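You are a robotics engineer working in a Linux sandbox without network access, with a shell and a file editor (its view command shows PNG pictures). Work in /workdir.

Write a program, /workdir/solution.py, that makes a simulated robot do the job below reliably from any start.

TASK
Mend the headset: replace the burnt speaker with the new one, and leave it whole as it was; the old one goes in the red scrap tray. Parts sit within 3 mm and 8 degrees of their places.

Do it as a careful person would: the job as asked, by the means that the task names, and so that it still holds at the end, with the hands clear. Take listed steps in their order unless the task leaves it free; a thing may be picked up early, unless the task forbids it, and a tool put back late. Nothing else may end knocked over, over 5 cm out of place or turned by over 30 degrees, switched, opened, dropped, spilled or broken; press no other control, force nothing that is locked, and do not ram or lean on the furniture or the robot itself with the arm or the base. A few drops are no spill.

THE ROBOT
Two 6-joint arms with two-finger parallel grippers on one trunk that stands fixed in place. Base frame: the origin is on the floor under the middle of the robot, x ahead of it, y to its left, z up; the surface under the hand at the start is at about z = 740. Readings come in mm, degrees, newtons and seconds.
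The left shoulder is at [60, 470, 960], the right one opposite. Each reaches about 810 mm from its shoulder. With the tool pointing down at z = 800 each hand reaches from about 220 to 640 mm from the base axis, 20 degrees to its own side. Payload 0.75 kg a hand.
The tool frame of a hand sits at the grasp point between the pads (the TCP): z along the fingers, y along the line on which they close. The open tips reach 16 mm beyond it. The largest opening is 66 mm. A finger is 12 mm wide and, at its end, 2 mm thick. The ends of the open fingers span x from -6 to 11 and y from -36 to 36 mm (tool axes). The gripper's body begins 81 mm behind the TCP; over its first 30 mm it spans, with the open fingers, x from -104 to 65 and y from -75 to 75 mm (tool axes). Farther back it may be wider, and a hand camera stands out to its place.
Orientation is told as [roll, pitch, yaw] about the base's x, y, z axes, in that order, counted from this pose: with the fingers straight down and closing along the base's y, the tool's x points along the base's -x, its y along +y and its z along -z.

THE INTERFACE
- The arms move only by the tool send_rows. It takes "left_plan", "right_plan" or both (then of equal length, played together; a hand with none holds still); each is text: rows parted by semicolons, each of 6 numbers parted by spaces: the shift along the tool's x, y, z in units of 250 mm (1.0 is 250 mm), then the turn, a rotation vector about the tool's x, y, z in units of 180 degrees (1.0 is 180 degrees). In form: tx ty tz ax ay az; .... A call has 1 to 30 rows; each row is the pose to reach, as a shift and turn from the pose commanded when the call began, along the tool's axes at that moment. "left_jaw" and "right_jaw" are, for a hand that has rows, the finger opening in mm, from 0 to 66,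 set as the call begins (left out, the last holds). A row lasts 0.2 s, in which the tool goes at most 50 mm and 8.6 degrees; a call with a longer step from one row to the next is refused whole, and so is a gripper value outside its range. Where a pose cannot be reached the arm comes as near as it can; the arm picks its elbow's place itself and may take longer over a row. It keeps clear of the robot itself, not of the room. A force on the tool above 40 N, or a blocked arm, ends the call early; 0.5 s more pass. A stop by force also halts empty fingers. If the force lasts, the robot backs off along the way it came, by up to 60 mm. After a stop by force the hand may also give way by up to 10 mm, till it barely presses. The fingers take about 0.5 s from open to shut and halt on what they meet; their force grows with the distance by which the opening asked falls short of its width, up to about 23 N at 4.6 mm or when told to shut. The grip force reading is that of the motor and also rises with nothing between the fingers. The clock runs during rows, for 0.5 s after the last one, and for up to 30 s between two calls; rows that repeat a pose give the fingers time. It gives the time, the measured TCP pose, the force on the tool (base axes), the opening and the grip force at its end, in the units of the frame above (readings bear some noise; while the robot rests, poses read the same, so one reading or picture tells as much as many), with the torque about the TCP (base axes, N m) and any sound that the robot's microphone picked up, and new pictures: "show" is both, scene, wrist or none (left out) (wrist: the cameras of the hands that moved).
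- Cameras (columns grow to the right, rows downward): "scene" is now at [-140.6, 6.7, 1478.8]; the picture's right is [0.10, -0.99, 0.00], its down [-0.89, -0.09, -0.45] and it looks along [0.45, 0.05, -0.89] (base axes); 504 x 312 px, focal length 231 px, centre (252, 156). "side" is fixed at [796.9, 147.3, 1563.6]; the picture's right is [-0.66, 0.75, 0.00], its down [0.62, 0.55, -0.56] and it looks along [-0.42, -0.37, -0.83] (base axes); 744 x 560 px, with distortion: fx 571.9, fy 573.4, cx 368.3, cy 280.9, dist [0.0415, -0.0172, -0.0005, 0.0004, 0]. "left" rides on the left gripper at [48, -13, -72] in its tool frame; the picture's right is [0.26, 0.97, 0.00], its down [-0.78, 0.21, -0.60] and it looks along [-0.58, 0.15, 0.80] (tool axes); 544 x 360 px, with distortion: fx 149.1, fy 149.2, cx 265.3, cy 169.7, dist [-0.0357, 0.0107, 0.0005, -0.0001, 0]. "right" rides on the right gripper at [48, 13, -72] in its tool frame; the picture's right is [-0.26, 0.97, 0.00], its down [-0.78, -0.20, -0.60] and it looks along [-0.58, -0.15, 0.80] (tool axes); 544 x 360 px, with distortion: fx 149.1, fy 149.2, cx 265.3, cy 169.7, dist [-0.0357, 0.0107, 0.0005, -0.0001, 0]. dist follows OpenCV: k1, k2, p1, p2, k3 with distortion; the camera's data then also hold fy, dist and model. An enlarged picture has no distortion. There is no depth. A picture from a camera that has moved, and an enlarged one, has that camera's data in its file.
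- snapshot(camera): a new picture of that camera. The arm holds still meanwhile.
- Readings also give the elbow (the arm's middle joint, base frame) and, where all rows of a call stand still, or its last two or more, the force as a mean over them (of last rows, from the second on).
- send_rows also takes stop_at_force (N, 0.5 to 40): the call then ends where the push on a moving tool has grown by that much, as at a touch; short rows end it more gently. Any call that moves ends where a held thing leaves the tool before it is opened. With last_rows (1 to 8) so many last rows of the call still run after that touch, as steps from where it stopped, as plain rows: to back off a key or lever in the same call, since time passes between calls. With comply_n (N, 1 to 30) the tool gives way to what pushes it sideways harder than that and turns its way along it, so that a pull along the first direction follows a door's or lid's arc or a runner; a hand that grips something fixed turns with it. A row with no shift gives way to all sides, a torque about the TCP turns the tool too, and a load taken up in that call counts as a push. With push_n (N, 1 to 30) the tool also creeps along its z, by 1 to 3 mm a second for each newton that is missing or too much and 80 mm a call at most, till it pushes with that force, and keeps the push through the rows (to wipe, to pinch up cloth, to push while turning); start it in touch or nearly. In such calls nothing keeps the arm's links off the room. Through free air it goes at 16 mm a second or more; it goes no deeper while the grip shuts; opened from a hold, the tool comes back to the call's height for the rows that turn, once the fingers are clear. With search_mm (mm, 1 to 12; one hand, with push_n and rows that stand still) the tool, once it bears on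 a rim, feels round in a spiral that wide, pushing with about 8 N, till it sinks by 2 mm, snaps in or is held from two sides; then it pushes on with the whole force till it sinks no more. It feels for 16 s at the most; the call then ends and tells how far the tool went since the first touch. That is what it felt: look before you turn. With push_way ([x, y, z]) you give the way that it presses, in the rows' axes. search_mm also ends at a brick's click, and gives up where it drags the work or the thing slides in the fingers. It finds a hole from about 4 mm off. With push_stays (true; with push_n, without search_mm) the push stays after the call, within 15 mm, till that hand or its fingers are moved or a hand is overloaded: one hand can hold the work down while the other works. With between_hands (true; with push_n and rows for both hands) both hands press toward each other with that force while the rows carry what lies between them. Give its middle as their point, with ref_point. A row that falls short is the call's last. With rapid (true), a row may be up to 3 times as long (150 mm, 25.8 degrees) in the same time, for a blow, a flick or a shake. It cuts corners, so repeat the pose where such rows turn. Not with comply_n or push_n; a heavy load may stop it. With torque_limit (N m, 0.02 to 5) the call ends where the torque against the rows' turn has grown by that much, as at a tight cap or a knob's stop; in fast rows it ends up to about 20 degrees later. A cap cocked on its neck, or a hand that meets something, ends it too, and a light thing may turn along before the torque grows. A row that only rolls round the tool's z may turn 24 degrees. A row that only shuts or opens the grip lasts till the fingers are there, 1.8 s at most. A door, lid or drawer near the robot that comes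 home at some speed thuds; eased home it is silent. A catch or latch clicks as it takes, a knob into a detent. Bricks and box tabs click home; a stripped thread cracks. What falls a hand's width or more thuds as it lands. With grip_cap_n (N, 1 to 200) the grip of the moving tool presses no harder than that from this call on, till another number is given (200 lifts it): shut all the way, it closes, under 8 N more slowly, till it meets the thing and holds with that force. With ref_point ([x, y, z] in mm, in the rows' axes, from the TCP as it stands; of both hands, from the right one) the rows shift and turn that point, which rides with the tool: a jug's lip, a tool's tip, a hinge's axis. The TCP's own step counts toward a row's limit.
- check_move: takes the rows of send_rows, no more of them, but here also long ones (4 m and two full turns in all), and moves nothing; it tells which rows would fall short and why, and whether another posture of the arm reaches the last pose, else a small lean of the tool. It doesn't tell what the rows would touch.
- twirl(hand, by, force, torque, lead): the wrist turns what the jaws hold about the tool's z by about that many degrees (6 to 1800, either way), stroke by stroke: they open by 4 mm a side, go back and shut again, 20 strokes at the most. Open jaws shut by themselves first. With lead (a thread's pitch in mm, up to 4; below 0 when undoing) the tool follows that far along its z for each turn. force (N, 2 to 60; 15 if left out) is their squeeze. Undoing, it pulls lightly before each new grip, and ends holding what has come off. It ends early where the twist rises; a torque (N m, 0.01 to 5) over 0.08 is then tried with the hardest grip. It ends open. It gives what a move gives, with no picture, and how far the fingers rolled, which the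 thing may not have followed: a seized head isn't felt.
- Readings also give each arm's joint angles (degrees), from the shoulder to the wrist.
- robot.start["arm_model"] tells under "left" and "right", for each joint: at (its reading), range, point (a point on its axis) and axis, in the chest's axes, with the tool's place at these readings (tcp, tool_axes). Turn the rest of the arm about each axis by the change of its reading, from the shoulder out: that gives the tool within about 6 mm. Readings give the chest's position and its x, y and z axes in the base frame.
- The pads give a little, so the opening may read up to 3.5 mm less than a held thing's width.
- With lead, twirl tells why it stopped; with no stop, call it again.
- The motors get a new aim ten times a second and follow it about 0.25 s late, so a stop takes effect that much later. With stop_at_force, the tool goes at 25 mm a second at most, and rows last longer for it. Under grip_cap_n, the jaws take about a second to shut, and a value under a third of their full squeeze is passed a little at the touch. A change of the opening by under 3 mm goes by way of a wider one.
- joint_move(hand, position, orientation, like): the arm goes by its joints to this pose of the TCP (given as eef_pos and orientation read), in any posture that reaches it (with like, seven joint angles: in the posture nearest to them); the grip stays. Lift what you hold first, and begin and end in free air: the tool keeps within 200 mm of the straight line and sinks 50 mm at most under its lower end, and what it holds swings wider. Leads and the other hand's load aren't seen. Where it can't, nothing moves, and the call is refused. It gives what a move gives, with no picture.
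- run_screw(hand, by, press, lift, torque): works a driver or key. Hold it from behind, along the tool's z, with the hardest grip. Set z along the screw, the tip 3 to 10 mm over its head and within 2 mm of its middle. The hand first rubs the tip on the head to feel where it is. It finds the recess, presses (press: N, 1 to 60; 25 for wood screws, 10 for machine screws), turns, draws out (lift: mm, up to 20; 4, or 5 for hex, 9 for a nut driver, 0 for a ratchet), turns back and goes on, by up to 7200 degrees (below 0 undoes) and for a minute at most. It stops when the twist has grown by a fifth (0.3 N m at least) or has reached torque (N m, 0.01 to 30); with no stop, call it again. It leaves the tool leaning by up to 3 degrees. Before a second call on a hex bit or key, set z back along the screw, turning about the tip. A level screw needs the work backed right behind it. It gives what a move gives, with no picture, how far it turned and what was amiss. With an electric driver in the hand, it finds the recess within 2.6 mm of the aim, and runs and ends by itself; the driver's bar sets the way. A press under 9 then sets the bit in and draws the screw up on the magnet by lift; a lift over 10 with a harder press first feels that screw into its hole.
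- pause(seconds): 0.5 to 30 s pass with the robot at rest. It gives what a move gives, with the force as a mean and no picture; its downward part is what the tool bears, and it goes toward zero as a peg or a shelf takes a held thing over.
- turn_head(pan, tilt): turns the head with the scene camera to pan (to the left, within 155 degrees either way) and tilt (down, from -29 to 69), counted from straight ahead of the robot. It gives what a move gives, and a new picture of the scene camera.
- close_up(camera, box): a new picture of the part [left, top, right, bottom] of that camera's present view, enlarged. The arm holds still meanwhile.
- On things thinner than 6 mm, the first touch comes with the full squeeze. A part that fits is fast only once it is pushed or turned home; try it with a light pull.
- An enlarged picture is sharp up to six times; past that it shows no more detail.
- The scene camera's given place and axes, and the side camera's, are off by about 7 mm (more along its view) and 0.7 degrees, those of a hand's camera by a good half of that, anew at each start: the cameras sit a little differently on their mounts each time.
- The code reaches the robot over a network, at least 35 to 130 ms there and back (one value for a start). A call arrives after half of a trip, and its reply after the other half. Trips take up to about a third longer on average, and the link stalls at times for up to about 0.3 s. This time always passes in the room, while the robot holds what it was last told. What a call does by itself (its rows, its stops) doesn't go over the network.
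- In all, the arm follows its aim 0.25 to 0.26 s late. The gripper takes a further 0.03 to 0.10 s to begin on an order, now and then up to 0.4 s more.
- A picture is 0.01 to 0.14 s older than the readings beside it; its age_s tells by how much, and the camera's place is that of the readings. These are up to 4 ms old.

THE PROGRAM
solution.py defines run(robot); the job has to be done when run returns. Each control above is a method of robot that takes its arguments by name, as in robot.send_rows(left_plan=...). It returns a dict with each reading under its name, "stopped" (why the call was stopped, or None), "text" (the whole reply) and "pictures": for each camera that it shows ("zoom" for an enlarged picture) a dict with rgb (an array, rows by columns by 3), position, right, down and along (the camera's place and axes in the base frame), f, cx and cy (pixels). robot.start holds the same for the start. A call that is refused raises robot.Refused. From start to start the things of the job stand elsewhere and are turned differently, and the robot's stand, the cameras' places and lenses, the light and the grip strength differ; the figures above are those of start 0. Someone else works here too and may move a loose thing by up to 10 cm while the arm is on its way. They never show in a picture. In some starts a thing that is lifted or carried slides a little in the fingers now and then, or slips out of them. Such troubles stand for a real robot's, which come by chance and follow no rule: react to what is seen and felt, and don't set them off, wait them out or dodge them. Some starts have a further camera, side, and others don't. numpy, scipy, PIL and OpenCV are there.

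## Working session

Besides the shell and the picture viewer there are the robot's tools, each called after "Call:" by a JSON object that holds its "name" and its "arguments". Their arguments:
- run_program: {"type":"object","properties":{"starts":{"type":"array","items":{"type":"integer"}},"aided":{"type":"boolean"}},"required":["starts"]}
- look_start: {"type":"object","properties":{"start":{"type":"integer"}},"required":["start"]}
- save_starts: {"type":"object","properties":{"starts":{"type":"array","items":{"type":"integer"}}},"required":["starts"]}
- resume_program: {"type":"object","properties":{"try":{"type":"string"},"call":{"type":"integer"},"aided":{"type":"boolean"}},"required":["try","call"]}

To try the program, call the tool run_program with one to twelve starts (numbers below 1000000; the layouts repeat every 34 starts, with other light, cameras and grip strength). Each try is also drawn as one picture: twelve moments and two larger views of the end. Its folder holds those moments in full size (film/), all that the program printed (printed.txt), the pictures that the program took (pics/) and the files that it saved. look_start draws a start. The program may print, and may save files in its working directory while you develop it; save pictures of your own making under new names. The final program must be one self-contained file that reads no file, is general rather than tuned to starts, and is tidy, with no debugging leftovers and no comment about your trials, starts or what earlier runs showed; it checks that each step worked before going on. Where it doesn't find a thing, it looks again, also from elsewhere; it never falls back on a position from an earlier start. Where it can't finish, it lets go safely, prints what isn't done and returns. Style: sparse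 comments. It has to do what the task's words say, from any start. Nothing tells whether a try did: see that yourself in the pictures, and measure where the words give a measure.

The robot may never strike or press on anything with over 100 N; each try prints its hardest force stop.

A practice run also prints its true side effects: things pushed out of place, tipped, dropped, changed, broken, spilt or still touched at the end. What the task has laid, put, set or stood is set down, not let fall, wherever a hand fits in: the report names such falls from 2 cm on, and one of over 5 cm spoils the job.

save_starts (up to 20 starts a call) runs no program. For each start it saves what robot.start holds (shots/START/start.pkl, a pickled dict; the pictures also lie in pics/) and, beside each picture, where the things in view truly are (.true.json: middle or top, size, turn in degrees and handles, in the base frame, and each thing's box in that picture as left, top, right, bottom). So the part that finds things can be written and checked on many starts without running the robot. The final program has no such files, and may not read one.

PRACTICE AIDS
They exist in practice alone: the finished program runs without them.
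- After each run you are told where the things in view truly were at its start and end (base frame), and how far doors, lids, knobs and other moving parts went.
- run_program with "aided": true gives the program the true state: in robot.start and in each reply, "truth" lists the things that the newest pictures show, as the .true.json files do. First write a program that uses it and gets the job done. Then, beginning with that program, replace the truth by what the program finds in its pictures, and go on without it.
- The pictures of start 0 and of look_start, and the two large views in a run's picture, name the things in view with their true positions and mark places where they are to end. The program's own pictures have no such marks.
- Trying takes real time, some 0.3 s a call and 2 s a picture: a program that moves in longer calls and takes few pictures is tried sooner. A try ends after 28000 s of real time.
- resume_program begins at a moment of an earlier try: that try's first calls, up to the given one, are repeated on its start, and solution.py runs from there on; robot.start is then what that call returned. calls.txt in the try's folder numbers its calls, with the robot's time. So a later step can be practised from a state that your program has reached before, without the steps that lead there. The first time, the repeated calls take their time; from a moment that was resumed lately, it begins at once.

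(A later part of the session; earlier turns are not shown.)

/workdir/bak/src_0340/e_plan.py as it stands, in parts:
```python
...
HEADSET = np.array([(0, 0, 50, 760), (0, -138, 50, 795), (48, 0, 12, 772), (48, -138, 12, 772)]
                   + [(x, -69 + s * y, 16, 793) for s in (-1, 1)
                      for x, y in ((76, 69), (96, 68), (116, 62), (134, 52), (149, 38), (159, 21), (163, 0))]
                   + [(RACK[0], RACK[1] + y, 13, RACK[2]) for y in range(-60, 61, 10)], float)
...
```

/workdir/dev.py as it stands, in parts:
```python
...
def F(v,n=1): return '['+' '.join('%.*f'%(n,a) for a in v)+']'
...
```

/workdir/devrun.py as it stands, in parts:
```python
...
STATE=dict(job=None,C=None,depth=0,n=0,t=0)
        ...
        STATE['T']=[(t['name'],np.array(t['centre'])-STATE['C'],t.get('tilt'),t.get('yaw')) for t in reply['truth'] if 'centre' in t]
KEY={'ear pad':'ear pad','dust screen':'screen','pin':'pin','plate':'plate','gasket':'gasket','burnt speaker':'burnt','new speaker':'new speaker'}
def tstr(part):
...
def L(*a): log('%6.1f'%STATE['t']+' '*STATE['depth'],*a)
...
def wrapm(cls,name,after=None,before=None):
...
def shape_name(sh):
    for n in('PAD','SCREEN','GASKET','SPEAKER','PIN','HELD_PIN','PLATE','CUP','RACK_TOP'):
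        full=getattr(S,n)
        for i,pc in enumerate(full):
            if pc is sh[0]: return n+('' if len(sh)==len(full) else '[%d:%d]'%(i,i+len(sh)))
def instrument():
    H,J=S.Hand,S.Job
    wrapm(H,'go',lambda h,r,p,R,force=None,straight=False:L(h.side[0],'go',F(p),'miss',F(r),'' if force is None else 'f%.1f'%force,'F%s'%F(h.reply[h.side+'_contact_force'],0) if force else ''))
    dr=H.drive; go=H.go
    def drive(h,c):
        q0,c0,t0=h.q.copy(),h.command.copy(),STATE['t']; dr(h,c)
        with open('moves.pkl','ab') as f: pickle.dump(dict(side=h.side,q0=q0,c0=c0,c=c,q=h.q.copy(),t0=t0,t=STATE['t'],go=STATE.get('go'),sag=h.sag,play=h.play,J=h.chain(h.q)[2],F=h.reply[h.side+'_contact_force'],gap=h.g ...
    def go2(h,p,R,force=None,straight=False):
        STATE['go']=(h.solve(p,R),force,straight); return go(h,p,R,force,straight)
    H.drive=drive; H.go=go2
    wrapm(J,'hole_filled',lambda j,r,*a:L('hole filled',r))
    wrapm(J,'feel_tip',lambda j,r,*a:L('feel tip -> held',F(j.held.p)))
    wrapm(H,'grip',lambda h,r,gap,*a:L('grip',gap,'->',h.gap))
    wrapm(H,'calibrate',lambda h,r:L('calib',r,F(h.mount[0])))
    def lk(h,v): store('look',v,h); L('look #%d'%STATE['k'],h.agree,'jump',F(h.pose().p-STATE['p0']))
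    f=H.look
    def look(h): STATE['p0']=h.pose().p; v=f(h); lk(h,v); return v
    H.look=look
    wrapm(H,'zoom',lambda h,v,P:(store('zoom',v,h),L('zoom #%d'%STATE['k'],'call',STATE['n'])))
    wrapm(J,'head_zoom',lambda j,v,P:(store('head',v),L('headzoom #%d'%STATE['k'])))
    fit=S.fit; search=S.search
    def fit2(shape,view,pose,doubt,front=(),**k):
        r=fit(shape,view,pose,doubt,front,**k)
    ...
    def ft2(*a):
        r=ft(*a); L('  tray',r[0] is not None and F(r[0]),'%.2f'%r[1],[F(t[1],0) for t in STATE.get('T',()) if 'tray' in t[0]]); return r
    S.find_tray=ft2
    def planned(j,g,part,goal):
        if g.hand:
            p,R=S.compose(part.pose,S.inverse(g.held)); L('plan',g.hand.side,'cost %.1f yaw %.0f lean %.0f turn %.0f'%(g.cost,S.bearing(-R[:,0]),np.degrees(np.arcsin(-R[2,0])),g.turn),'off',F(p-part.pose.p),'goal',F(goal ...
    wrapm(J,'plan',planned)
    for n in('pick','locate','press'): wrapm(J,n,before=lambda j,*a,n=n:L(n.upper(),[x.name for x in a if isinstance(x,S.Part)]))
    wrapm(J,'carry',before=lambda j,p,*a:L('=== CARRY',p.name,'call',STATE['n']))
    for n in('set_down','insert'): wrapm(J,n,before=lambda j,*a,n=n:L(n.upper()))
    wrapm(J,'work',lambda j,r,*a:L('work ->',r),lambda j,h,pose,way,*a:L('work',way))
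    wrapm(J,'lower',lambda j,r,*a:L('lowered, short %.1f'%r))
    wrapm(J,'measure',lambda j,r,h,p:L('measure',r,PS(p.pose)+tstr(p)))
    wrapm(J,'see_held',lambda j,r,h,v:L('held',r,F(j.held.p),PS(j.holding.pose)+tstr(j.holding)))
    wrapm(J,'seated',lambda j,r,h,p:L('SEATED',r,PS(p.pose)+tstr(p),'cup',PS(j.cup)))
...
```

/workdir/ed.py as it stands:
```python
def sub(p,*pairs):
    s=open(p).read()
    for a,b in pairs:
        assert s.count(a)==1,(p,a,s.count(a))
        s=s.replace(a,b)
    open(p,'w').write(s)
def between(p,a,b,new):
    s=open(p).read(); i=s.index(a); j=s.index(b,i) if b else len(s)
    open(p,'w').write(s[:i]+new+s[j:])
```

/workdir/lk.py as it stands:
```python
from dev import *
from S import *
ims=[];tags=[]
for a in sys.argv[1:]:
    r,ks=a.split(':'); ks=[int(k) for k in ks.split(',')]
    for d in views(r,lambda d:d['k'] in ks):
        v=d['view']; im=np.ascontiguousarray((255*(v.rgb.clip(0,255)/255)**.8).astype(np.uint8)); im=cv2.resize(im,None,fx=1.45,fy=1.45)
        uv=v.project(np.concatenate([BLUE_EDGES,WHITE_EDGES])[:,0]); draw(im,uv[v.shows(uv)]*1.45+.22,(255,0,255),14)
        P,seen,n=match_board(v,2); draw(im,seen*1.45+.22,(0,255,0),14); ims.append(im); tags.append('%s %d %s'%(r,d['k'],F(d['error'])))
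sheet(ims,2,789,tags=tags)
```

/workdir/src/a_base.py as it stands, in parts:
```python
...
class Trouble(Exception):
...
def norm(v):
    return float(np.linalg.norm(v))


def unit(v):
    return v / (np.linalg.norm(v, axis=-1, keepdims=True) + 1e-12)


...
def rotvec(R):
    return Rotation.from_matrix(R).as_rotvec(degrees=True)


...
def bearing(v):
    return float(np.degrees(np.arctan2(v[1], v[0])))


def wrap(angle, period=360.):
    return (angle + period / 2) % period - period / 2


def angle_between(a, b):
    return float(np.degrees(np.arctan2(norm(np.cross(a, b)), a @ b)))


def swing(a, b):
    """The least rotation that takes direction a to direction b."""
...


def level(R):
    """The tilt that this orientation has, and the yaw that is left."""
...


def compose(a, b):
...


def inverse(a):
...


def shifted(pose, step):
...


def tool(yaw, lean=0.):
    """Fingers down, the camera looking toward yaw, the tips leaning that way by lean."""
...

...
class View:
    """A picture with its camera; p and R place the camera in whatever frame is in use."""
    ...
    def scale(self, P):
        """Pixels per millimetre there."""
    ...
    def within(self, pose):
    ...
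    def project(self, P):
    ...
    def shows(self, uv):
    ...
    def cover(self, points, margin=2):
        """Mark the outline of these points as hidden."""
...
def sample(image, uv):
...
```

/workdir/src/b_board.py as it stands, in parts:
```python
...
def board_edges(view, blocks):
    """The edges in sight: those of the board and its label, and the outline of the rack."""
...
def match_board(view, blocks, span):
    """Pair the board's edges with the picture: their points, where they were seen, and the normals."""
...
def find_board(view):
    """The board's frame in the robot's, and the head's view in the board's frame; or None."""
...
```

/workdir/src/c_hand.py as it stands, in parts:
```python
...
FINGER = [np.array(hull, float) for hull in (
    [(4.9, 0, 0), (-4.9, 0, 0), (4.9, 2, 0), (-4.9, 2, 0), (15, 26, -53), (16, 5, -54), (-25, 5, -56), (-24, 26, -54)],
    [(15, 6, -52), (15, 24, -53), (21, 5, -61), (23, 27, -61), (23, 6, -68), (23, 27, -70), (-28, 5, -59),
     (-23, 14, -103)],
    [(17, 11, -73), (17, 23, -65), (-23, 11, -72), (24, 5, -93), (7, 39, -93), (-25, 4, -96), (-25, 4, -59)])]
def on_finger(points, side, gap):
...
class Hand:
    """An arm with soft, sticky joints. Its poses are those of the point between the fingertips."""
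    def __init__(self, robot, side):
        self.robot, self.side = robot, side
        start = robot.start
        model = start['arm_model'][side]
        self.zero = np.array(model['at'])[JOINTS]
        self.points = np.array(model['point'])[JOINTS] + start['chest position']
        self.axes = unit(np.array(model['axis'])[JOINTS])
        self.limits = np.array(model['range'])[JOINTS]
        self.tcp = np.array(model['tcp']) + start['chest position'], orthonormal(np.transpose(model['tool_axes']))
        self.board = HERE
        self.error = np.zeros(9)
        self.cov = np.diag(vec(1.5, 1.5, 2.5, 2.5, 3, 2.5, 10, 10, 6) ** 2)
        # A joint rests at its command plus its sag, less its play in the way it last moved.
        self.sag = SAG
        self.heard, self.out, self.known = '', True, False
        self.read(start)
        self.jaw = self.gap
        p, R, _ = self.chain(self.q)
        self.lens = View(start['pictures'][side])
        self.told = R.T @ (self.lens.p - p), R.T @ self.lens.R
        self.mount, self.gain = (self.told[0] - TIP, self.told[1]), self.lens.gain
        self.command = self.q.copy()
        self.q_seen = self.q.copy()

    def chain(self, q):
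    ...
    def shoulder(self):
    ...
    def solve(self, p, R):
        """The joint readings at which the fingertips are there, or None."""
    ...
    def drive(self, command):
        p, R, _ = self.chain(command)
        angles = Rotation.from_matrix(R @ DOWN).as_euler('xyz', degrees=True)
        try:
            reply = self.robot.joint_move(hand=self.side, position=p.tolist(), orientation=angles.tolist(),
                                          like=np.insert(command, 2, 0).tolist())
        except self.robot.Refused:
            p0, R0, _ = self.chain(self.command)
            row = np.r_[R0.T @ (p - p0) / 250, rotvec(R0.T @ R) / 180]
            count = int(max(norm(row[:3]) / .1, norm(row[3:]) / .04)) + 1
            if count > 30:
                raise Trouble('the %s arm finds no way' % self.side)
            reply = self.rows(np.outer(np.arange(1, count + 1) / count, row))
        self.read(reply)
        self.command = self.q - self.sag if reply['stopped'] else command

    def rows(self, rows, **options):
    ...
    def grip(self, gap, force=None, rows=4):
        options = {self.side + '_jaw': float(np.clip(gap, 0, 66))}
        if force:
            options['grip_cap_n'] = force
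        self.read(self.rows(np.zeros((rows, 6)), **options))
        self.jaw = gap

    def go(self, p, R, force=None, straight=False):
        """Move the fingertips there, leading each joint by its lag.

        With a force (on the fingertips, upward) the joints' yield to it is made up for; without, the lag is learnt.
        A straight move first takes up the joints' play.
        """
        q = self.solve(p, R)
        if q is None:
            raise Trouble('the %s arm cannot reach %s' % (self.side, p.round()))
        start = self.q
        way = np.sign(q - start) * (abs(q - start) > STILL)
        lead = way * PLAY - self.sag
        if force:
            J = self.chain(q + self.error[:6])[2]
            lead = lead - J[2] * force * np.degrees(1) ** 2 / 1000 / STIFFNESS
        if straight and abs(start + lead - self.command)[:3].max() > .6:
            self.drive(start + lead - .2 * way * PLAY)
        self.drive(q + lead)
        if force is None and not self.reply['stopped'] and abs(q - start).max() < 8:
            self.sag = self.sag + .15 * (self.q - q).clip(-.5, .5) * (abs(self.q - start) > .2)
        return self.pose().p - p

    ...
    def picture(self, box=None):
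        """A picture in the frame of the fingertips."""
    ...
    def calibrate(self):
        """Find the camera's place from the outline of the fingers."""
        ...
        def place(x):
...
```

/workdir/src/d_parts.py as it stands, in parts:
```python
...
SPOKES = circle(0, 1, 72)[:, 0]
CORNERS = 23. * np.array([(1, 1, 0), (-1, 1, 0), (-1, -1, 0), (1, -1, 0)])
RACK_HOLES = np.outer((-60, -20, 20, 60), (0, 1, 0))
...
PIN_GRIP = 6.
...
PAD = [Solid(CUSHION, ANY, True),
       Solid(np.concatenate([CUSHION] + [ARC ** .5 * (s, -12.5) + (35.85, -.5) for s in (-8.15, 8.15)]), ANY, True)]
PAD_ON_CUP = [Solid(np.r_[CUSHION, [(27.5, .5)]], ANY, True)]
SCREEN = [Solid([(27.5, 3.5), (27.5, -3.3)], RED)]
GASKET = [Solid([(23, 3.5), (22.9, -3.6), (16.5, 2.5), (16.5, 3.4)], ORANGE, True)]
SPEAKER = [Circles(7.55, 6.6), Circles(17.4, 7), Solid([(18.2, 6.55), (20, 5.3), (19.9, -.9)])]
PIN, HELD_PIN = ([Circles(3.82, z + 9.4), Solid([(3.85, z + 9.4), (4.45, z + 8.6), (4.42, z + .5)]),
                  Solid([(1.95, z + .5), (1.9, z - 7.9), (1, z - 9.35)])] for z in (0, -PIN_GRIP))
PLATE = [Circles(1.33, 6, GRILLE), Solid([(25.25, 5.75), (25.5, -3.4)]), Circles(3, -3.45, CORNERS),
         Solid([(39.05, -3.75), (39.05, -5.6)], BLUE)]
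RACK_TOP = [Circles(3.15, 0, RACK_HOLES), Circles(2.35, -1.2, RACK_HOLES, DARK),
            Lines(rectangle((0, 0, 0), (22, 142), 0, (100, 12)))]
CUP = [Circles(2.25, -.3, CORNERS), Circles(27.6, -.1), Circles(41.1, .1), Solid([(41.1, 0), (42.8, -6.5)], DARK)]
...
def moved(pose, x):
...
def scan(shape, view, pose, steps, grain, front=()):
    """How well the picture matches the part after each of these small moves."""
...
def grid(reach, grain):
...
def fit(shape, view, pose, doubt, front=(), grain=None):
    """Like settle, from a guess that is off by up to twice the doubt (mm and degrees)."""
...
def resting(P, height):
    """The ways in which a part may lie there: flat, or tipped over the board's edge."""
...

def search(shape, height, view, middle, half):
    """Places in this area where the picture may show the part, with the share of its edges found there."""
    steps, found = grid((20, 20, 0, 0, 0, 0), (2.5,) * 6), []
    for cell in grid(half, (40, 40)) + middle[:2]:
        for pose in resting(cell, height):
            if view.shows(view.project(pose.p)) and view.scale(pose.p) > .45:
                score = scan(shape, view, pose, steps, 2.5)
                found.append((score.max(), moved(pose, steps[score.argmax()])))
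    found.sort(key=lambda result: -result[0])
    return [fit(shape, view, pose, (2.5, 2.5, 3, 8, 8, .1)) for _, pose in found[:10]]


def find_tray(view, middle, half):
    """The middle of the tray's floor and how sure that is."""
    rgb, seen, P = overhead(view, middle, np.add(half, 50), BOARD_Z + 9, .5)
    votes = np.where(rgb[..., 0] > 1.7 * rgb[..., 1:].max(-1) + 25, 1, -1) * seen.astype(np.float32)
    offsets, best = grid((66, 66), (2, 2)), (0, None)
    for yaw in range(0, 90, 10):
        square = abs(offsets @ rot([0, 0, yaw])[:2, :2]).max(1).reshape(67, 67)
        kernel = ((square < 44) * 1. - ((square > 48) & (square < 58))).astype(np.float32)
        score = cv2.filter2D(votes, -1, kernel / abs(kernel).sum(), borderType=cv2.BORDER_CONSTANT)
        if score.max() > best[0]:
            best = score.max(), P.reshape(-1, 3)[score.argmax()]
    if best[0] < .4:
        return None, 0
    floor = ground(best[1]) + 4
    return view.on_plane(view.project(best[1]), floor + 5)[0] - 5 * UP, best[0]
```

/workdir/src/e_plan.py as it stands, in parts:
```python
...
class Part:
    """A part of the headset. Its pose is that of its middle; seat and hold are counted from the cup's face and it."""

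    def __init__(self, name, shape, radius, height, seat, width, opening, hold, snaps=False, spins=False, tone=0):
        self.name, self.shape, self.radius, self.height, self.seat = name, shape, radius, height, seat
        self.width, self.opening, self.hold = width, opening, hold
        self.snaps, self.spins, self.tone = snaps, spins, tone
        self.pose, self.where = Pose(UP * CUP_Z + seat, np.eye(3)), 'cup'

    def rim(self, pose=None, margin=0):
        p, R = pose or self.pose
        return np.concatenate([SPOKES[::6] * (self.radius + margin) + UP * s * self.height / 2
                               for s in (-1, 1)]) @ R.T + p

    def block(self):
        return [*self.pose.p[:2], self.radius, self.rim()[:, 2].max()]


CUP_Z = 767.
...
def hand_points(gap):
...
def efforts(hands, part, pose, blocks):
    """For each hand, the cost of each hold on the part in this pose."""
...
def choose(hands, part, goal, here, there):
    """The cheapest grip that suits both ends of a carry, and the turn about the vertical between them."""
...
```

```bash
cd /workdir && python3 - <<'EOF'
from ed import *
sub('src/c_hand.py',("        self.command = self.q.copy()\n        self.q_seen = self.q.copy()\n","        self.command = self.landed = self.q_seen = self.q\n"),
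 ("        self.command = self.q - self.sag if reply['stopped'] else command\n","        self.command, self.landed = self.q - self.sag if reply['stopped'] else command, self.q\n"),
 ("        self.jaw = self.gap\n",""),("        self.jaw = gap\n",""))
between('src/d_parts.py','def search(','def find_tray','''def search(shape, view, poses):
    """Where the picture may show the part, within 20 mm of these poses, with the share of its edges found there."""
    steps, found = grid((20, 20, 0, 0, 0, 0), (2.5,) * 6), []
    for pose in poses:
        if view.shows(view.project(pose.p)) and view.scale(pose.p) > .45:
            score = scan(shape, view, pose, steps, 2.5)
            found.append((score.max(), moved(pose, steps[score.argmax()])))
    found.sort(key=lambda result: -result[0])
    return [fit(shape, view, pose, (2.5, 2.5, 3, 8, 8, .1)) for _, pose in found[:14]]


''')
sub('src/e_plan.py',('''    """A part of the headset. Its pose is that of its middle; seat and hold are counted from the cup's face and it."""

    def __init__(self, name, shape, radius, height, seat, width, opening, hold, snaps=False, spins=False, tone=0):
        self.name, self.shape, self.radius, self.height, self.seat = name, shape, radius, height, seat
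''','''    """A part of the headset. Its pose is that of its middle, which seat counts from the cup's face.

    It goes in by depth. The fingers open to opening, and take it with their tips hold over its middle.
    """

    def __init__(self, name, shape, radius, height, seat, depth, width, opening, hold, snaps=False, spins=False, tone=0):
        self.name, self.shape, self.radius, self.height, self.seat, self.depth = name, shape, radius, height, seat, depth
'''))
EOF
cat > src/f_job.py <<'EOF'


# ---------------------------------------------------------------- the job

# How far (mm and degrees) a known thing may seem off after a long move, and after a short one.
WIDE, NARROW = vec(3, 3, 3, 2, 2, 2.5), vec(.8, .8, .8, .5, .5, .6)
STAND_OFF = 20.


class Lost(Exception):
    """The part is not in the fingers, or not where it was thought to be."""


class Job:
    def __init__(self, robot):
        self.robot = robot
        self.hands = [Hand(robot, side) for side in ('left', 'right')]
        self.cup, self.rack = Pose(UP * CUP_Z, np.eye(3)), Pose(RACK, np.eye(3))
        self.pad = Part('ear pad', PAD, 44, 26, 13 * UP, 13, 16, 32, 2, snaps=True, tone=-1)
        self.screen = Part('dust screen', SCREEN, 27.5, 7, 10 * UP, 6, 55, 66, -1.8, snaps=True)
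        self.pins = [Part('pin', PIN, 4.5, 19, corner + 2.5 * UP, 9.7, 9, 18, 3.7, snaps=True, spins=True)
                     for corner in CORNERS]
        self.plate = Part('plate', PLATE, 39, 12, 6 * UP, 10.5, 51, 62, 0)
        self.gasket = Part('gasket', GASKET, 23, 7, 7 * UP, 4.5, 46, 57, -1.5)
        self.old = Part('burnt speaker', SPEAKER, 20, 14, UP, 6, 40, 51, 1.2, spins=True, tone=-1)
        self.new = Part('new speaker', SPEAKER, 20, 14, UP, 6, 40, 51, 1.2, spins=True, tone=1)
        self.new.where = 'unknown'
        self.parts = [self.pad, self.screen, *self.pins, self.plate, self.gasket, self.old, self.new]
        self.head = self.head_turn = self.tray = self.holding = self.held = self.gripped = None
        self.slots = {}

    # ------------------------------------------------------------ what is where

    def seat(self, part):
        return shifted(self.cup, part.seat)

    def slot(self, pin):
        return shifted(self.rack, RACK_HOLES[self.slots[pin]] - .5 * UP)

    def things(self, but=None):
        blocks = [(*self.cup.p[:2], 41.5, self.cup.p[2])]
        if self.tray is not None:
            blocks += [(*(self.tray + 50 * u)[:2], 9, self.tray[2] + 16) for u in SPOKES[::3]]
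        for part in self.parts:
            if part is self.plate and part is not but:
                x, y, _, top = part.block()
                blocks += [(x, y, 25.5, top), (x, y, 39, top - 9.5)]
            elif part is not but and part.where != 'unknown':
                blocks.append(part.block())
        return np.r_[HEADSET, blocks]

    def blocks(self, but=None):
        return np.r_[self.things(but), RACK_BLOCKS]

    def look(self, hand):
        return hand.look(self.things(self.holding), self.holding and self.holding.rim(self.held))

    def set_cup(self, pose):
        self.cup = pose
        for part in self.parts:
            if part.where == 'cup':
                part.pose = self.seat(part)

    def see_cup(self, view, doubt, front=()):
        """Measure the cup by its face, or by the plate on it."""
        front = list(front)
        for part in self.parts:
            if part.where == 'cup' and part is not self.plate:
                front.append((part.shape[:2] if part in self.pins else part.shape, part.pose))
            elif part.where == 'cup':
                pose, share = fit(PLATE, view, part.pose, doubt, front)
                pose = shifted(pose, -part.seat)
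                break
        else:
            pose, share = fit(CUP, view, self.cup, doubt, front)
        if share > .5:
            self.set_cup(pose)
        return share > .5

    def see_rack(self, view, doubt, front=()):
        pins = [pin for pin in self.pins if pin.where == 'rack']
        front = list(front) + [(PIN[:2], pin.pose) for pin in pins]
        pose, share = fit(RACK_TOP, view, self.rack, doubt * vec(.7, .7, .7, .5, .5, .4), front)
        if share > .5:
            self.rack = pose
            for pin in pins:
                pin.pose = self.slot(pin)
        return share > .5

    def hole_filled(self, view, pin):
        middle = self.slot(pin).p
        hole, around = (np.median(sample(view.rgb[..., 0], view.project(middle + SPOKES * r))) for r in (1, 3.9))
        return hole > .65 * around

    def rests(self, part, P):
        """The ways in which a part may lie about there: on the cup, against it or beside it."""
        away = (P - self.cup.p) * (1, 1, 0)
        top = max([other.block()[3] for other in self.parts if other.where == 'cup'] + [self.cup.p[2]])
        if norm(away) < 45:
            for sunk in (0, 8):
                yield Pose(vec(P[0], P[1], top + part.height / 2 - sunk), np.eye(3))
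        if 35 < norm(away) < 45 + part.radius:
            yield Pose(vec(P[0], P[1], (top + BOARD_Z + part.height) / 2), rot(np.cross(UP, unit(away)) * 22))
        if norm(away) > 25 + part.radius:
            yield from resting(P, part.height)

    def plausible(self, part, view, pose):
        """Whether that is no other thing: it stands free, and is as light or as dark as the part."""
        others = np.array([HEADSET[1]] + [other.block() for other in self.parts if other is not part and (
            other.where in ('loose', 'rack') or other.where == 'cup' and other.shape is part.shape)])
        free = np.linalg.norm(others[:, :2] - pose.p[:2], axis=1) > .6 * (others[:, 2] + part.radius)
        top = sample(view.rgb, view.project(SPOKES * part.radius * .72 @ pose.R.T + shifted(pose, UP * 6).p))
        return free.all() and part.tone * (np.median(top[:, 0]) - 125) >= 0

    def identify(self, part, view, near):
        """Fit a loose part whose tilt and turn are not well known."""
        yaw = level(near.R)[1]
        guesses = [near] + [Pose(p, R @ rot([0, 0, yaw])) for p, R in self.rests(part, near.p)]
        doubt = vec(4, 4, 3, 8, 8, .1)
        if part is self.plate:
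            guesses = [Pose(p, R @ rot([0, 0, turn])) for turn in (0, -60, 60) for p, R in guesses]
            doubt[5] = 15
        best, good = (None, 0), .55 if part is self.pad else .75
        for guess in guesses:
            pose, share = fit(part.shape, view, guess, doubt)
            if share > best[1] and self.plausible(part, view, pose):
                best = pose, share
            if best[1] > good + .08:
                break
        if best[1] > .72 * good:
            part.pose, part.where = best[0], 'loose'
        return best[1] > .72 * good

    def hunt(self, part, view, zoom, middle, half):
        """Search a view for the part, and check the likeliest places in enlarged pictures."""
        poses = [pose for cell in grid(half, (40, 40)) for pose in self.rests(part, np.r_[cell + middle[:2], 0])]
        found = [(pose, share) for pose, share in search(part.shape, view, poses)
                 if share > .35 and self.plausible(part, view, pose)]
        tried = []
        for pose, _ in sorted(found, key=lambda result: -result[1]):
            if len(tried) < 3 and all(norm(pose.p - p) > 15 for p in tried):
                tried.append(pose.p)
                pose = Pose(pose.p, pose.R @ rot([0, 0, level(part.pose.R)[1]]))
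                if self.identify(part, zoom(part.rim(pose, 10)), pose):
                    return True
        return False

    def head_zoom(self, P):
        view = View(self.robot.close_up(camera='scene', box=self.head.box(P))['pictures']['zoom'], self.head.gain)
        return view.at(self.head.p, self.head_turn @ view.R)

    def overviews(self):
        """Pictures of the whole workplace with a way to enlarge them: from the head, then from the hands."""
        self.withdraw()
        for y in (-200, 110):
            yield self.head_zoom(vec(-25, y, BOARD_Z) + SPOKES * (160, 200, 0)), self.head_zoom
        for hand, y in zip(self.hands[::-1] * 2, (-270, 190, -100, 30)):
            self.travel(hand, self.station(hand, vec(-20, y, 0)))
            yield self.look(hand), hand.zoom

    def locate(self, part, hand=None):
        part.where = 'unknown'
        if hand:
            view = self.look(hand)
            near = Pose(next(self.rests(part, part.pose.p)).p, rot([0, 0, level(part.pose.R)[1]]))
            if (self.identify(part, hand.zoom(part.rim(near, 20)), near)
                    or self.hunt(part, view, hand.zoom, near.p, (120, 120))):
                return
        for view, zoom in self.overviews():
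            if self.hunt(part, view, zoom, vec(-30, -40, 0), (160, 360)):
                return
        raise Trouble('the %s is nowhere to be seen' % part.name)

    def locate_tray(self):
        for view, _ in self.overviews():
            tray, _ = find_tray(view, (0, -40), (200, 400))
            if tray is not None:
                self.tray = tray
                return
        raise Trouble('the scrap tray is nowhere to be seen')

    def survey(self):
        self.withdraw()
        for pan, tilt in ((0, 60), (0, 50), (15, 55), (-15, 55), (0, 40)):
            view = View(self.robot.turn_head(pan=pan, tilt=tilt)['pictures']['scene'])
            found = find_board(view)
            if found:
                break
        else:
            raise Trouble('the board with the headset is nowhere to be seen')
        board, self.head = found
        self.head_turn = self.head.R @ view.R.T
        for hand in self.hands:
            hand.board = board
        self.locate_tray()
        self.locate(self.new)

    # ------------------------------------------------------------ moving about

    def station(self, hand, P, z=860):
        """A pose high over this place."""
        arm = (P - hand.shoulder()) * (1, 1, 0)
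        return Pose((hand.shoulder() + unit(arm) * min(norm(arm), 1400 - z)) * (1, 1, 0) + z * UP, tool(bearing(arm)))

    def withdraw(self, but=None):
        for hand, side in zip(self.hands, (1, -1)):
            if hand.out and hand is not but:
                p, R = hand.pose()
                if p[2] < 850:
                    hand.go(vec(p[0], p[1], 850), R, straight=True)
                hand.go(*compose(inverse(hand.board), Pose(vec(300, side * 430, 930), tool(-15 * side))))
                hand.out = False

    def enter(self, hand, P):
        """Bring a hand from its rest to the board, and let it learn where it is."""
        self.withdraw(but=hand)
        hand.out = True
        for x, y in ((0, 0), (-50, 0), (30, 60), (30, -60)):
            if not hand.known:
                hand.go(*self.station(hand, vec(x, y, 0), 920))
                if hand.calibrate():
                    self.look(hand)
        if not hand.known:
            raise Trouble('the %s hand does not see the board' % hand.side)
        hand.go(*self.station(hand, P))
        self.look(hand)

    def check_hold(self, hand):
        part = self.holding
        if part:
            part.pose = compose(hand.pose(), self.held)
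            if hand.gap < .5 * part.width:
                raise Lost

    def travel(self, hand, pose):
        """Go there over whatever lies between, no higher than need be."""
        if not hand.out:
            self.enter(hand, pose.p)
        start, q = hand.pose(), hand.solve(*pose)
        if q is None:
            raise Trouble('the %s arm cannot reach %s' % (hand.side, pose.p.round()))
        if norm((pose.p - start.p)[:2]) > 10 or norm(rotvec(pose.R @ start.R.T)) > 12:
            count = int(max(norm(pose.p - start.p) / 160, abs(q - hand.q).max() / 70)) + 1
            path = [hand.pose(hand.q + (q - hand.q) * t) for t in np.linspace(0, 1, 6 * count + 1)]
            points = hand_points(hand.gap)
            if self.holding:
                points = np.r_[points, self.holding.rim(self.held)]
            P = np.concatenate([points @ R.T + p * (1, 1, 0) for p, R in path])
            blocks = self.blocks(self.holding)
            near = np.linalg.norm(P[:, None, :2] - blocks[:, :2], axis=-1) < blocks[:, 2] + 10
            z = (np.where(near, blocks[:, 3], BOARD_Z + 19).max(1) - P[:, 2]).max() + 13
            if start.p[2] < z - 3:
                hand.go(vec(*start.p[:2], z), start.R, straight=True)
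                self.check_hold(hand)
            for p, R in path[6::6]:
                hand.go(vec(*p[:2], max(z, pose.p[2], min(p[2], z + 25))), R)
                self.check_hold(hand)
        if norm(hand.pose().p - pose.p) > 3:
            hand.go(*pose)
            self.check_hold(hand)

    def stand_off(self, hand, pose):
        self.travel(hand, Pose(pose.p + STAND_OFF * hand.slant(pose.p), pose.R))

    def close_in(self, hand, target, within, judge=lambda: None):
        """Come down on the target from the stand-off, again and again till it is met; judge measures on the way."""
        def miss():
            (p, R), now = target(), hand.pose(hand.landed)
            lead = shifted(self.held, -UP * self.holding.height / 2).p if self.holding else 0 * UP
            return p + (R - now.R) @ lead - now.p, norm(rotvec(R @ now.R.T))
        slant = hand.slant(target().p)
        for attempt in range(4):
            step, turn = miss()
            if norm((step + STAND_OFF * slant) * (1, 1, .5)) > 2 or turn > 1:
                hand.go(target().p + STAND_OFF * slant, target().R)
            hand.go(target().p + 11 * slant, target().R)
            judge()
            if miss()[1] > 2.5 and attempt < 2:
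                continue
            for height in (5, 0):
                hand.glide(miss()[0] + height * slant)
            judge()
            if norm(miss()[0][:2]) < within * (1 + attempt / 4):
                break
        self.check_hold(hand)

    def lower(self, hand, z, step=4):
        """Go on straight down to that height; gives by how much something held the hand up."""
        due = hand.pose(hand.landed).p[2]
        for height in np.linspace(due, z, int(max(due - z, 0) / step) + 2)[1:]:
            hand.glide(UP * (height - due))
            due = height
            if hand.pose().p[2] - due > 2.2:
                break
        self.check_hold(hand)
        return hand.pose().p[2] - z

    def rise(self, hand, heights):
        p, R = hand.pose()
        for height in heights:
            hand.go(p + height * UP, R, straight=True)
            self.check_hold(hand)

    def work(self, hand, pose, way, limit):
        """Pull (way 1) or push (-1) toward the pose, ever harder, till it is reached or a catch gives."""
        force = 1.
        while force < limit:
            z = hand.pose().p[2]
            if ('pop' if way > 0 else 'snap') in hand.heard or (z - pose.p[2]) * way > -.5:
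                break
            miss = hand.go(vec(*pose.p[:2], z + 1.8 * way), pose.R, force=-way * force)
            force = max(0, force - way * miss[2])
            self.check_hold(hand)
        hand.go(vec(*pose.p[:2], hand.pose().p[2]), pose.R, force=0)
        return force < limit or ('pop' if way > 0 else 'snap') in hand.heard

    # ------------------------------------------------------------ taking and putting

    def plan(self, part, goal):
        blocks = self.blocks(part)
        return choose(self.hands, part, goal, *(efforts(self.hands, part, pose, blocks) for pose in (part.pose, goal)))

    def measure(self, hand, part, doubt=WIDE):
        """Fit the part where it should be, in a close picture."""
        if part.where == 'rack':
            view = hand.zoom(part.rim(margin=26))
            return self.see_rack(view, doubt) and self.hole_filled(view, part)
        if part.where != 'cup':
            return self.identify(part, hand.zoom(part.rim(margin=12)), part.pose)
        view = hand.zoom(part.rim(margin=26 if part in self.pins else max(48 - part.radius, 12)))
        if part is self.pad:
            pose, share = fit(PAD_ON_CUP, view, part.pose, doubt * (1, 1, 1, 1, 1, .1))
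            if share > .45:
                self.set_cup(Pose(shifted(pose, -part.seat).p, self.cup.R))
            return share > .45
        seen = self.see_cup(view, doubt)
        if part is self.plate:
            return seen
        if part in self.pins:
            pose, share = fit(PIN[1:2], view, part.pose, (.6, .6, .4, 1, 1, .1))
        else:
            pose, share = fit(part.shape, view, part.pose, (2, 2, 2, 1.5, 1.5, .1))
        if share > .4:
            part.pose = Pose(pose.p, part.pose.R)
        return share > .4 and (seen or part not in self.pins)

    def pick(self, part, goal):
        """Take the part with a grip that suits its goal, and draw it clear; gives the hand and the goal, turned."""
        def over():
            p, R = compose(part.pose, inverse(grip.held))
            return Pose(vec(p[0], p[1], part.block()[3] + 3.5), R)
        for _ in range(5):
            grip, before = self.plan(part, goal), part.pose
            hand = grip.hand
            if hand is None or grip.cost > 150:
                raise Trouble('no hand gets at the %s' % part.name)
            self.stand_off(hand, over())
            if abs(hand.gap - part.opening) > 2:
                hand.grip(part.opening)
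            self.look(hand)
            if not self.measure(hand, part):
                raise Lost
            if norm(part.pose.p - before.p) < 9 and norm(rotvec(part.pose.R @ before.R.T)) < 7:
                break
        if part in self.pins:
            self.close_in(hand, over, .8, lambda: self.measure(hand, part, NARROW))
        else:
            self.close_in(hand, over, 1.2)
        # The pad is held best with the inner finger down on the screen.
        deeper = 3 * (part is self.pad and norm((part.pose.p - self.cup.p)[:2]) < 10)
        if self.lower(hand, compose(part.pose, inverse(grip.held)).p[2] - deeper) > 2.5 + deeper:
            raise Lost
        hand.heard = ''
        hand.grip(0, 25 if part.snaps else 15, 7)
        if not part.width - 4 < hand.gap < part.width + 3:
            raise Lost
        self.holding, loose = part, part.where == 'loose'
        self.held = self.gripped = compose(inverse(hand.pose()), part.pose)
        if part.snaps and norm(part.pose.p - self.seat(part).p) < 7:
            p, R = hand.pose()
            if not self.work(hand, Pose(p + 20 * UP, R), 1, 20):
                hand.go(p + UP, R, straight=True)
                raise Lost
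            heights = [5]
        else:
            heights = [8] if loose else [4, 9, 15]
        part.where = 'hand'
        self.rise(hand, heights)
        return hand, Pose(goal.p, level(goal.R)[0] @ rot([0, 0, level(before.R)[1] + grip.turn]))

    def release(self, hand, part):
        self.holding = None
        hand.grip(part.opening - 3)
        self.rise(hand, [5, part.height / 2 - part.hold + 14])

    def see_held(self, hand, view):
        """Measure how the part sits in the fingers."""
        part, local = self.holding, view.within(hand.pose())
        if part in self.pins:
            # A pin slides along its axis and swivels about the grip; its size tells too little of its distance.
            local.free = np.ones_like(local.free)
            for hull in FINGER:
                local.cover(on_finger(hull, np.sign(local.p[1]), hand.gap), 1)
            p, R = shifted(self.gripped, PIN_GRIP * UP)
            x = unit(np.cross((0, 1, 0), R[:, 2]))
            grip = Pose(p * (1, 0, 1), np.c_[x, (0, 1, 0), np.cross(x, (0, 1, 0))])
            held, share = fit(HELD_PIN, local.within(grip), HERE, (.15, .4, 2, 1, 12, .1), grain=(1, 1, .7, 90, 3, 90))
            held = shifted(compose(grip, held), -PIN_GRIP * UP)
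            held = Pose(held.p, swing(R[:, 2], held.R[:, 2]) @ R)
        else:
            turn = 1.5 if part is self.plate else .1
            held, share = fit(part.shape, local, self.held, (1.5, 1, 1.5, 2, 3, turn))
            if share < (.55 if part is self.pad else .75):
                held, share = max((held, share), fit(part.shape, local, self.held, (4, 2, 4, 4, 10, 3 * turn)),
                                  key=lambda result: result[1])
        if share > .4:
            self.held = held
        self.check_hold(hand)

    def aim(self, hand, goal):
        """The pose of the hand that puts the held part on the goal, upright as far as the arm can."""
        part = self.holding
        R = goal.R if part is self.plate else swing(part.pose.R[:, 2], goal.R[:, 2]) @ part.pose.R
        foot = UP * part.height / 2
        for share in (1, .7, .4, 0):
            turned = rot(share * rotvec(R @ part.pose.R.T)) @ part.pose.R
            pose = compose(Pose(goal.p + (turned - R) @ foot, turned), inverse(self.held))
            if hand.solve(pose.p + (STAND_OFF + part.depth) * hand.slant(pose.p), pose.R) is not None:
                break
        return pose

    def set_down(self, hand, goal):
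        part = self.holding
        self.travel(hand, compose(Pose(goal.p + 20 * UP, goal.R), inverse(self.held)))
        self.look(hand)
        self.see_held(hand, hand.zoom(part.rim(margin=8)))
        p, R = self.aim(hand, goal)
        for height in (17, 10):
            hand.go(p + height * hand.slant(p), R)
        hand.glide(p + 5 * UP - hand.pose().p)
        self.lower(hand, p[2] - 7)
        part.pose, part.where = Pose(part.pose.p, goal.R), 'loose'
        self.release(hand, part)
        if not self.measure(hand, part):
            raise Lost

    def insert(self, hand, goal, where):
        """Put the held part into the cup or the rack, and let go; tells whether it snapped in."""
        part, is_pin = self.holding, self.holding in self.pins
        goal_of, see = (self.slot, self.see_rack) if where == 'rack' else (self.seat, self.see_cup)
        catch = part.snaps and where == 'cup'
        clear = UP * (part.depth + 3)

        def judge(doubt=NARROW):
            """See the part and its goal in one picture."""
            self.check_hold(hand)
            around = part.rim(goal_of(part), 21 if is_pin else max(48 - part.radius, 4))
            view = hand.zoom(np.r_[part.rim(margin=4), around])
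            self.see_held(hand, view)
            see(view, doubt, [(part.shape, part.pose)])
            return view

        def over():
            p, R = self.aim(hand, goal_of(part))
            return Pose(p + clear, R)

        self.stand_off(hand, compose(Pose(goal.p + clear, goal.R), inverse(self.held)))
        for attempt in range(7 if is_pin else 3):
            if attempt:
                self.rise(hand, [part.depth, part.depth + STAND_OFF])
            self.look(hand)
            judge(WIDE)
            self.close_in(hand, over, .6 if is_pin else .9, judge)
            hand.heard = ''
            home = Pose(vec(*hand.pose(hand.landed).p[:2], (over().p - clear)[2]), hand.pose().R)
            if self.lower(hand, home.p[2] - 1, 3) > 2:
                self.work(hand, home, -1, 4.5)
            if 'snap' in hand.heard or part is self.pad:
                break
            view = judge()
            proud = (part.pose.p - goal_of(part).p)[2]
            if proud < (part.depth - 2 if catch else 4 if is_pin else 2.5):
                if catch:
                    self.work(hand, Pose(home.p - 4 * UP, home.R), -1, 15)
                break
            if is_pin:
                self.feel_tip(hand, view, goal_of(part))
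        else:
            if is_pin:
                raise Trouble('the pin does not go into the %s' % where)
        part.where, part.pose = where, goal_of(part)
        self.release(hand, part)
        return 'snap' in hand.heard

    def feel_tip(self, hand, view, goal):
        """A pin that has missed its hole stands on the face beside it: that tells its distance from the camera."""
        tip = shifted(self.holding.pose, -9.5 * UP).p
        step = (tip - view.p) * (goal.p[2] + .5 - tip[2]) / (tip[2] - view.p[2])
        if norm(step) < 7 and norm((tip + step - goal.p)[:2]) > 1.2:
            step = hand.pose().R.T @ step
            self.held, self.gripped = (Pose(p + step, R) for p, R in (self.held, self.gripped))

    def press(self, hand, part):
        """Press a part home with the fingertips."""
        R = hand.pose().R
        p = shifted(self.seat(part), UP * part.height / 2).p - R @ vec(4.5 * np.sign(-R[2, 0]), 0, 0)
        over = Pose(p + 9 * UP, R)
        self.stand_off(hand, over)
        hand.grip({self.pad: 66, self.screen: 30}.get(part, 0))
        self.close_in(hand, lambda: over, .8)
        hand.heard = ''
        self.lower(hand, p[2])
        self.work(hand, Pose(p - 4 * UP, R), -1, 24)
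        self.rise(hand, [6, 18])
        hand.grip(part.opening)
        return 'snap' in hand.heard

    def seated(self, hand, part):
        """Whether a close picture shows the part in its place; if not, it counts as loose."""
        view = hand.zoom(part.rim(margin=26 if part in self.pins else max(48 - part.radius, 12)))
        part.where = 'loose'
        shape = PIN[:2] if part in self.pins else PAD_ON_CUP if part is self.pad else part.shape
        part.pose, share = fit(shape, view, part.pose, (1.5, 1.5, 2.5, 4, 4, 3 if part is self.plate else .1))
        if part is not self.pad:
            self.see_cup(view, 2 * NARROW, [(shape, part.pose)])
        p, R = compose(inverse(self.seat(part)), part.pose)
        if (share > .4 and norm(p[:2]) < 2.2 and p[2] < 2.5 and angle_between(R[:, 2], UP) < 3 + 4 * part.snaps
                and (part is not self.plate or abs(wrap(level(R)[1], 90)) < 1.8)):
            part.where = 'cup'
        return part.where == 'cup'

    # ------------------------------------------------------------ the steps

    def carry(self, part, goal_of, finish):
        """Take a part and finish with it, finding it again wherever it gets lost."""
        for _ in range(7):
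            try:
                if finish(*self.pick(part, goal_of())):
                    return
            except Lost:
                self.holding = None
                hand = next(hand for hand in self.hands if hand.out)
                if hand.gap < part.opening - 4:
                    hand.grip(part.opening)
                p, R = hand.pose()
                hand.go(vec(p[0], p[1], max(p[2], 835)), R, straight=True)
                hand.grip(66)
                if part.where in ('cup', 'rack'):
                    part.pose = self.seat(part) if part.where == 'cup' else self.slot(part)
                    self.look(hand)
                else:
                    self.locate(part, hand)
        raise Trouble('the %s does not stay in the fingers or in its place' % part.name)

    def parking(self, part):
        """A free place on the board that one hand reaches well from where the part is."""
        spots = grid((BOARD_SIZE / 2 - part.radius - 8) // 10 * 10, (10, 10)) + BOARD_MIDDLE[:2]
        blocks = np.r_[self.blocks(part), [(0, 0, 50, 0), (*LABEL[:2], 25, 0), (*RACK[:2] - (0, 40), 40, 0),
                                           (*RACK[:2] + (0, 40), 40, 0), (*self.tray[:2], 62, 0)]]
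        room = (np.linalg.norm(spots[:, None] - blocks[:, :2], axis=-1) - blocks[:, 2]).min(1) - part.radius
        far = [[(np.linalg.norm(P - hand.shoulder()[:2], axis=-1) - 530).clip(0) / 30 for P in (part.pose.p[:2], spots)]
               for hand in self.hands]
        cost = np.min([a ** 2 + b ** 2 for a, b in far], 0) + np.linalg.norm(spots, axis=1) / 60
        best = spots[(cost + ((24 - room).clip(0) / 3) ** 2).argmin()]
        return Pose(vec(*best, BOARD_Z + part.height / 2), rot([0, 0, level(part.pose.R)[1]]))

    def lay_aside(self, part):
        def finish(hand, goal):
            self.set_down(hand, goal)
            return True
        self.carry(part, lambda: self.parking(part), finish)

    def rack_pins(self):
        costs = np.zeros((4, 4))
        for k, pin in enumerate(self.pins):
            blocks = self.blocks(pin)
            here = efforts(self.hands, pin, pin.pose, blocks)
            for hole in range(4):
                self.slots[pin] = hole
                there = efforts(self.hands, pin, self.slot(pin), blocks)
                costs[k, hole] = (here.min(-1) + there.min(-1)).min()
        order = min(itertools.permutations(range(4)), key=lambda holes: (costs[range(4), holes] ** 2).sum())
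        self.slots = dict(zip(self.pins, order))
        for pin in self.pins:
            def finish(hand, goal):
                self.insert(hand, goal, 'rack')
                if not self.measure(hand, pin):
                    pin.where = 'loose'
                    raise Lost
                return True
            self.carry(pin, lambda: self.slot(pin), finish)

    def scrap(self, part):
        def goal_of():
            return Pose(self.tray + UP * part.height / 2, np.eye(3))

        def finish(hand, goal):
            for _ in range(3):
                self.travel(hand, compose(Pose(goal_of().p + 35 * UP, goal.R), inverse(self.held)))
                tray, _ = find_tray(self.look(hand), self.tray[:2], (130, 130))
                if tray is None:
                    raise Trouble('the scrap tray is gone')
                moved_by, self.tray = norm(tray - self.tray), tray
                if moved_by < 12:
                    break
            self.set_down(hand, Pose(goal_of().p, goal.R))
            return norm((part.pose.p - self.tray)[:2]) < 28
        self.carry(part, goal_of, finish)

    def put_back(self, part):
        def finish(hand, goal):
            snapped = self.insert(hand, goal, 'cup') or part.snaps and self.press(hand, part)
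            if snapped:
                return True
            return self.seated(hand, part)
        self.carry(part, lambda: self.seat(part), finish)

    def steps(self):
        yield 'find the headset, the tray and the new speaker', self.survey
        for part in (self.pad, self.screen):
            yield 'take off the ' + part.name, lambda part=part: self.lay_aside(part)
        yield 'pull the pins', self.rack_pins
        for part in (self.plate, self.gasket):
            yield 'take off the ' + part.name, lambda part=part: self.lay_aside(part)
        yield 'put the burnt speaker in the tray', lambda: self.scrap(self.old)
        for part in (self.new, self.gasket, self.plate, *self.pins, self.screen, self.pad):
            yield 'fit the ' + part.name, lambda part=part: self.put_back(part)

    def let_go(self):
        hand = next((hand for hand in self.hands if hand.out), None)
        try:
            if self.holding:
                self.rise(hand, [10])
                self.set_down(hand, self.parking(self.holding))
        except (Lost, Trouble):
            hand.grip(60)
        self.withdraw()


def run(robot):
    job = Job(robot)
    steps = list(job.steps())
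    try:
        while steps:
            steps[0][1]()
            steps.pop(0)
    except Trouble as trouble:
        print('Stopped: %s. Not done: %s.' % (trouble, '; '.join(name for name, _ in steps)))
    job.let_go()
EOF
python3 - <<'EOF'
from ed import *
sub('devrun.py',("sag=h.sag,play=h.play,","sag=h.sag,"),
("    H.drive=drive; H.go=go2\n","""    H.drive=drive; H.go=go2
    gl=H.glide
    def glide(h,step):
        p=h.pose(h.landed).p; STATE['go']=(h.q,'glide',0); gl(h,step); L(h.side[0],'glide',F(step),'miss',F(h.pose().p-p-step),'at',F(h.pose().p))
    H.glide=glide
"""),
("L('look #%d'%STATE['k'],h.agree,","L('look #%d'%STATE['k'],'%.2f'%h.agree,"),
("def look(h): STATE['p0']=h.pose().p; v=f(h);","def look(h,*a): STATE['p0']=h.pose().p; v=f(h,*a);"),
("for n in('PAD',","for n in('PAD','PAD_ON_CUP',"),
("for n in('set_down','insert'):","for n in('set_down','insert','close_in'):"),
("lambda j,h,pose,way,*a:L('work',way))","lambda j,h,pose,way,lim:L('work',way,lim))"),
("lambda j,r,h,p:L('measure'","lambda j,r,h,p,*a:L('measure'"),
("L('held',r,F(j.held.p)","L('held',F(j.held.p)"),
("    wrapm(J,'carry',","    wrapm(J,'let_go',before=lambda j:L('LET GO'))\n    wrapm(J,'carry',"))
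sub('lk.py',("uv=v.project(np.concatenate([BLUE_EDGES,WHITE_EDGES])[:,0])","uv=v.project(np.concatenate(board_edges(v,HEADSET))[:,0])"),("match_board(v,2)","match_board(v,HEADSET,2)"))
EOF
grep -n "reach(" src/*.py; cat stub.py
```

```text
import sys; sys.path.insert(0,'/workdir')
import devrun
def run(robot): devrun.main(robot)
```

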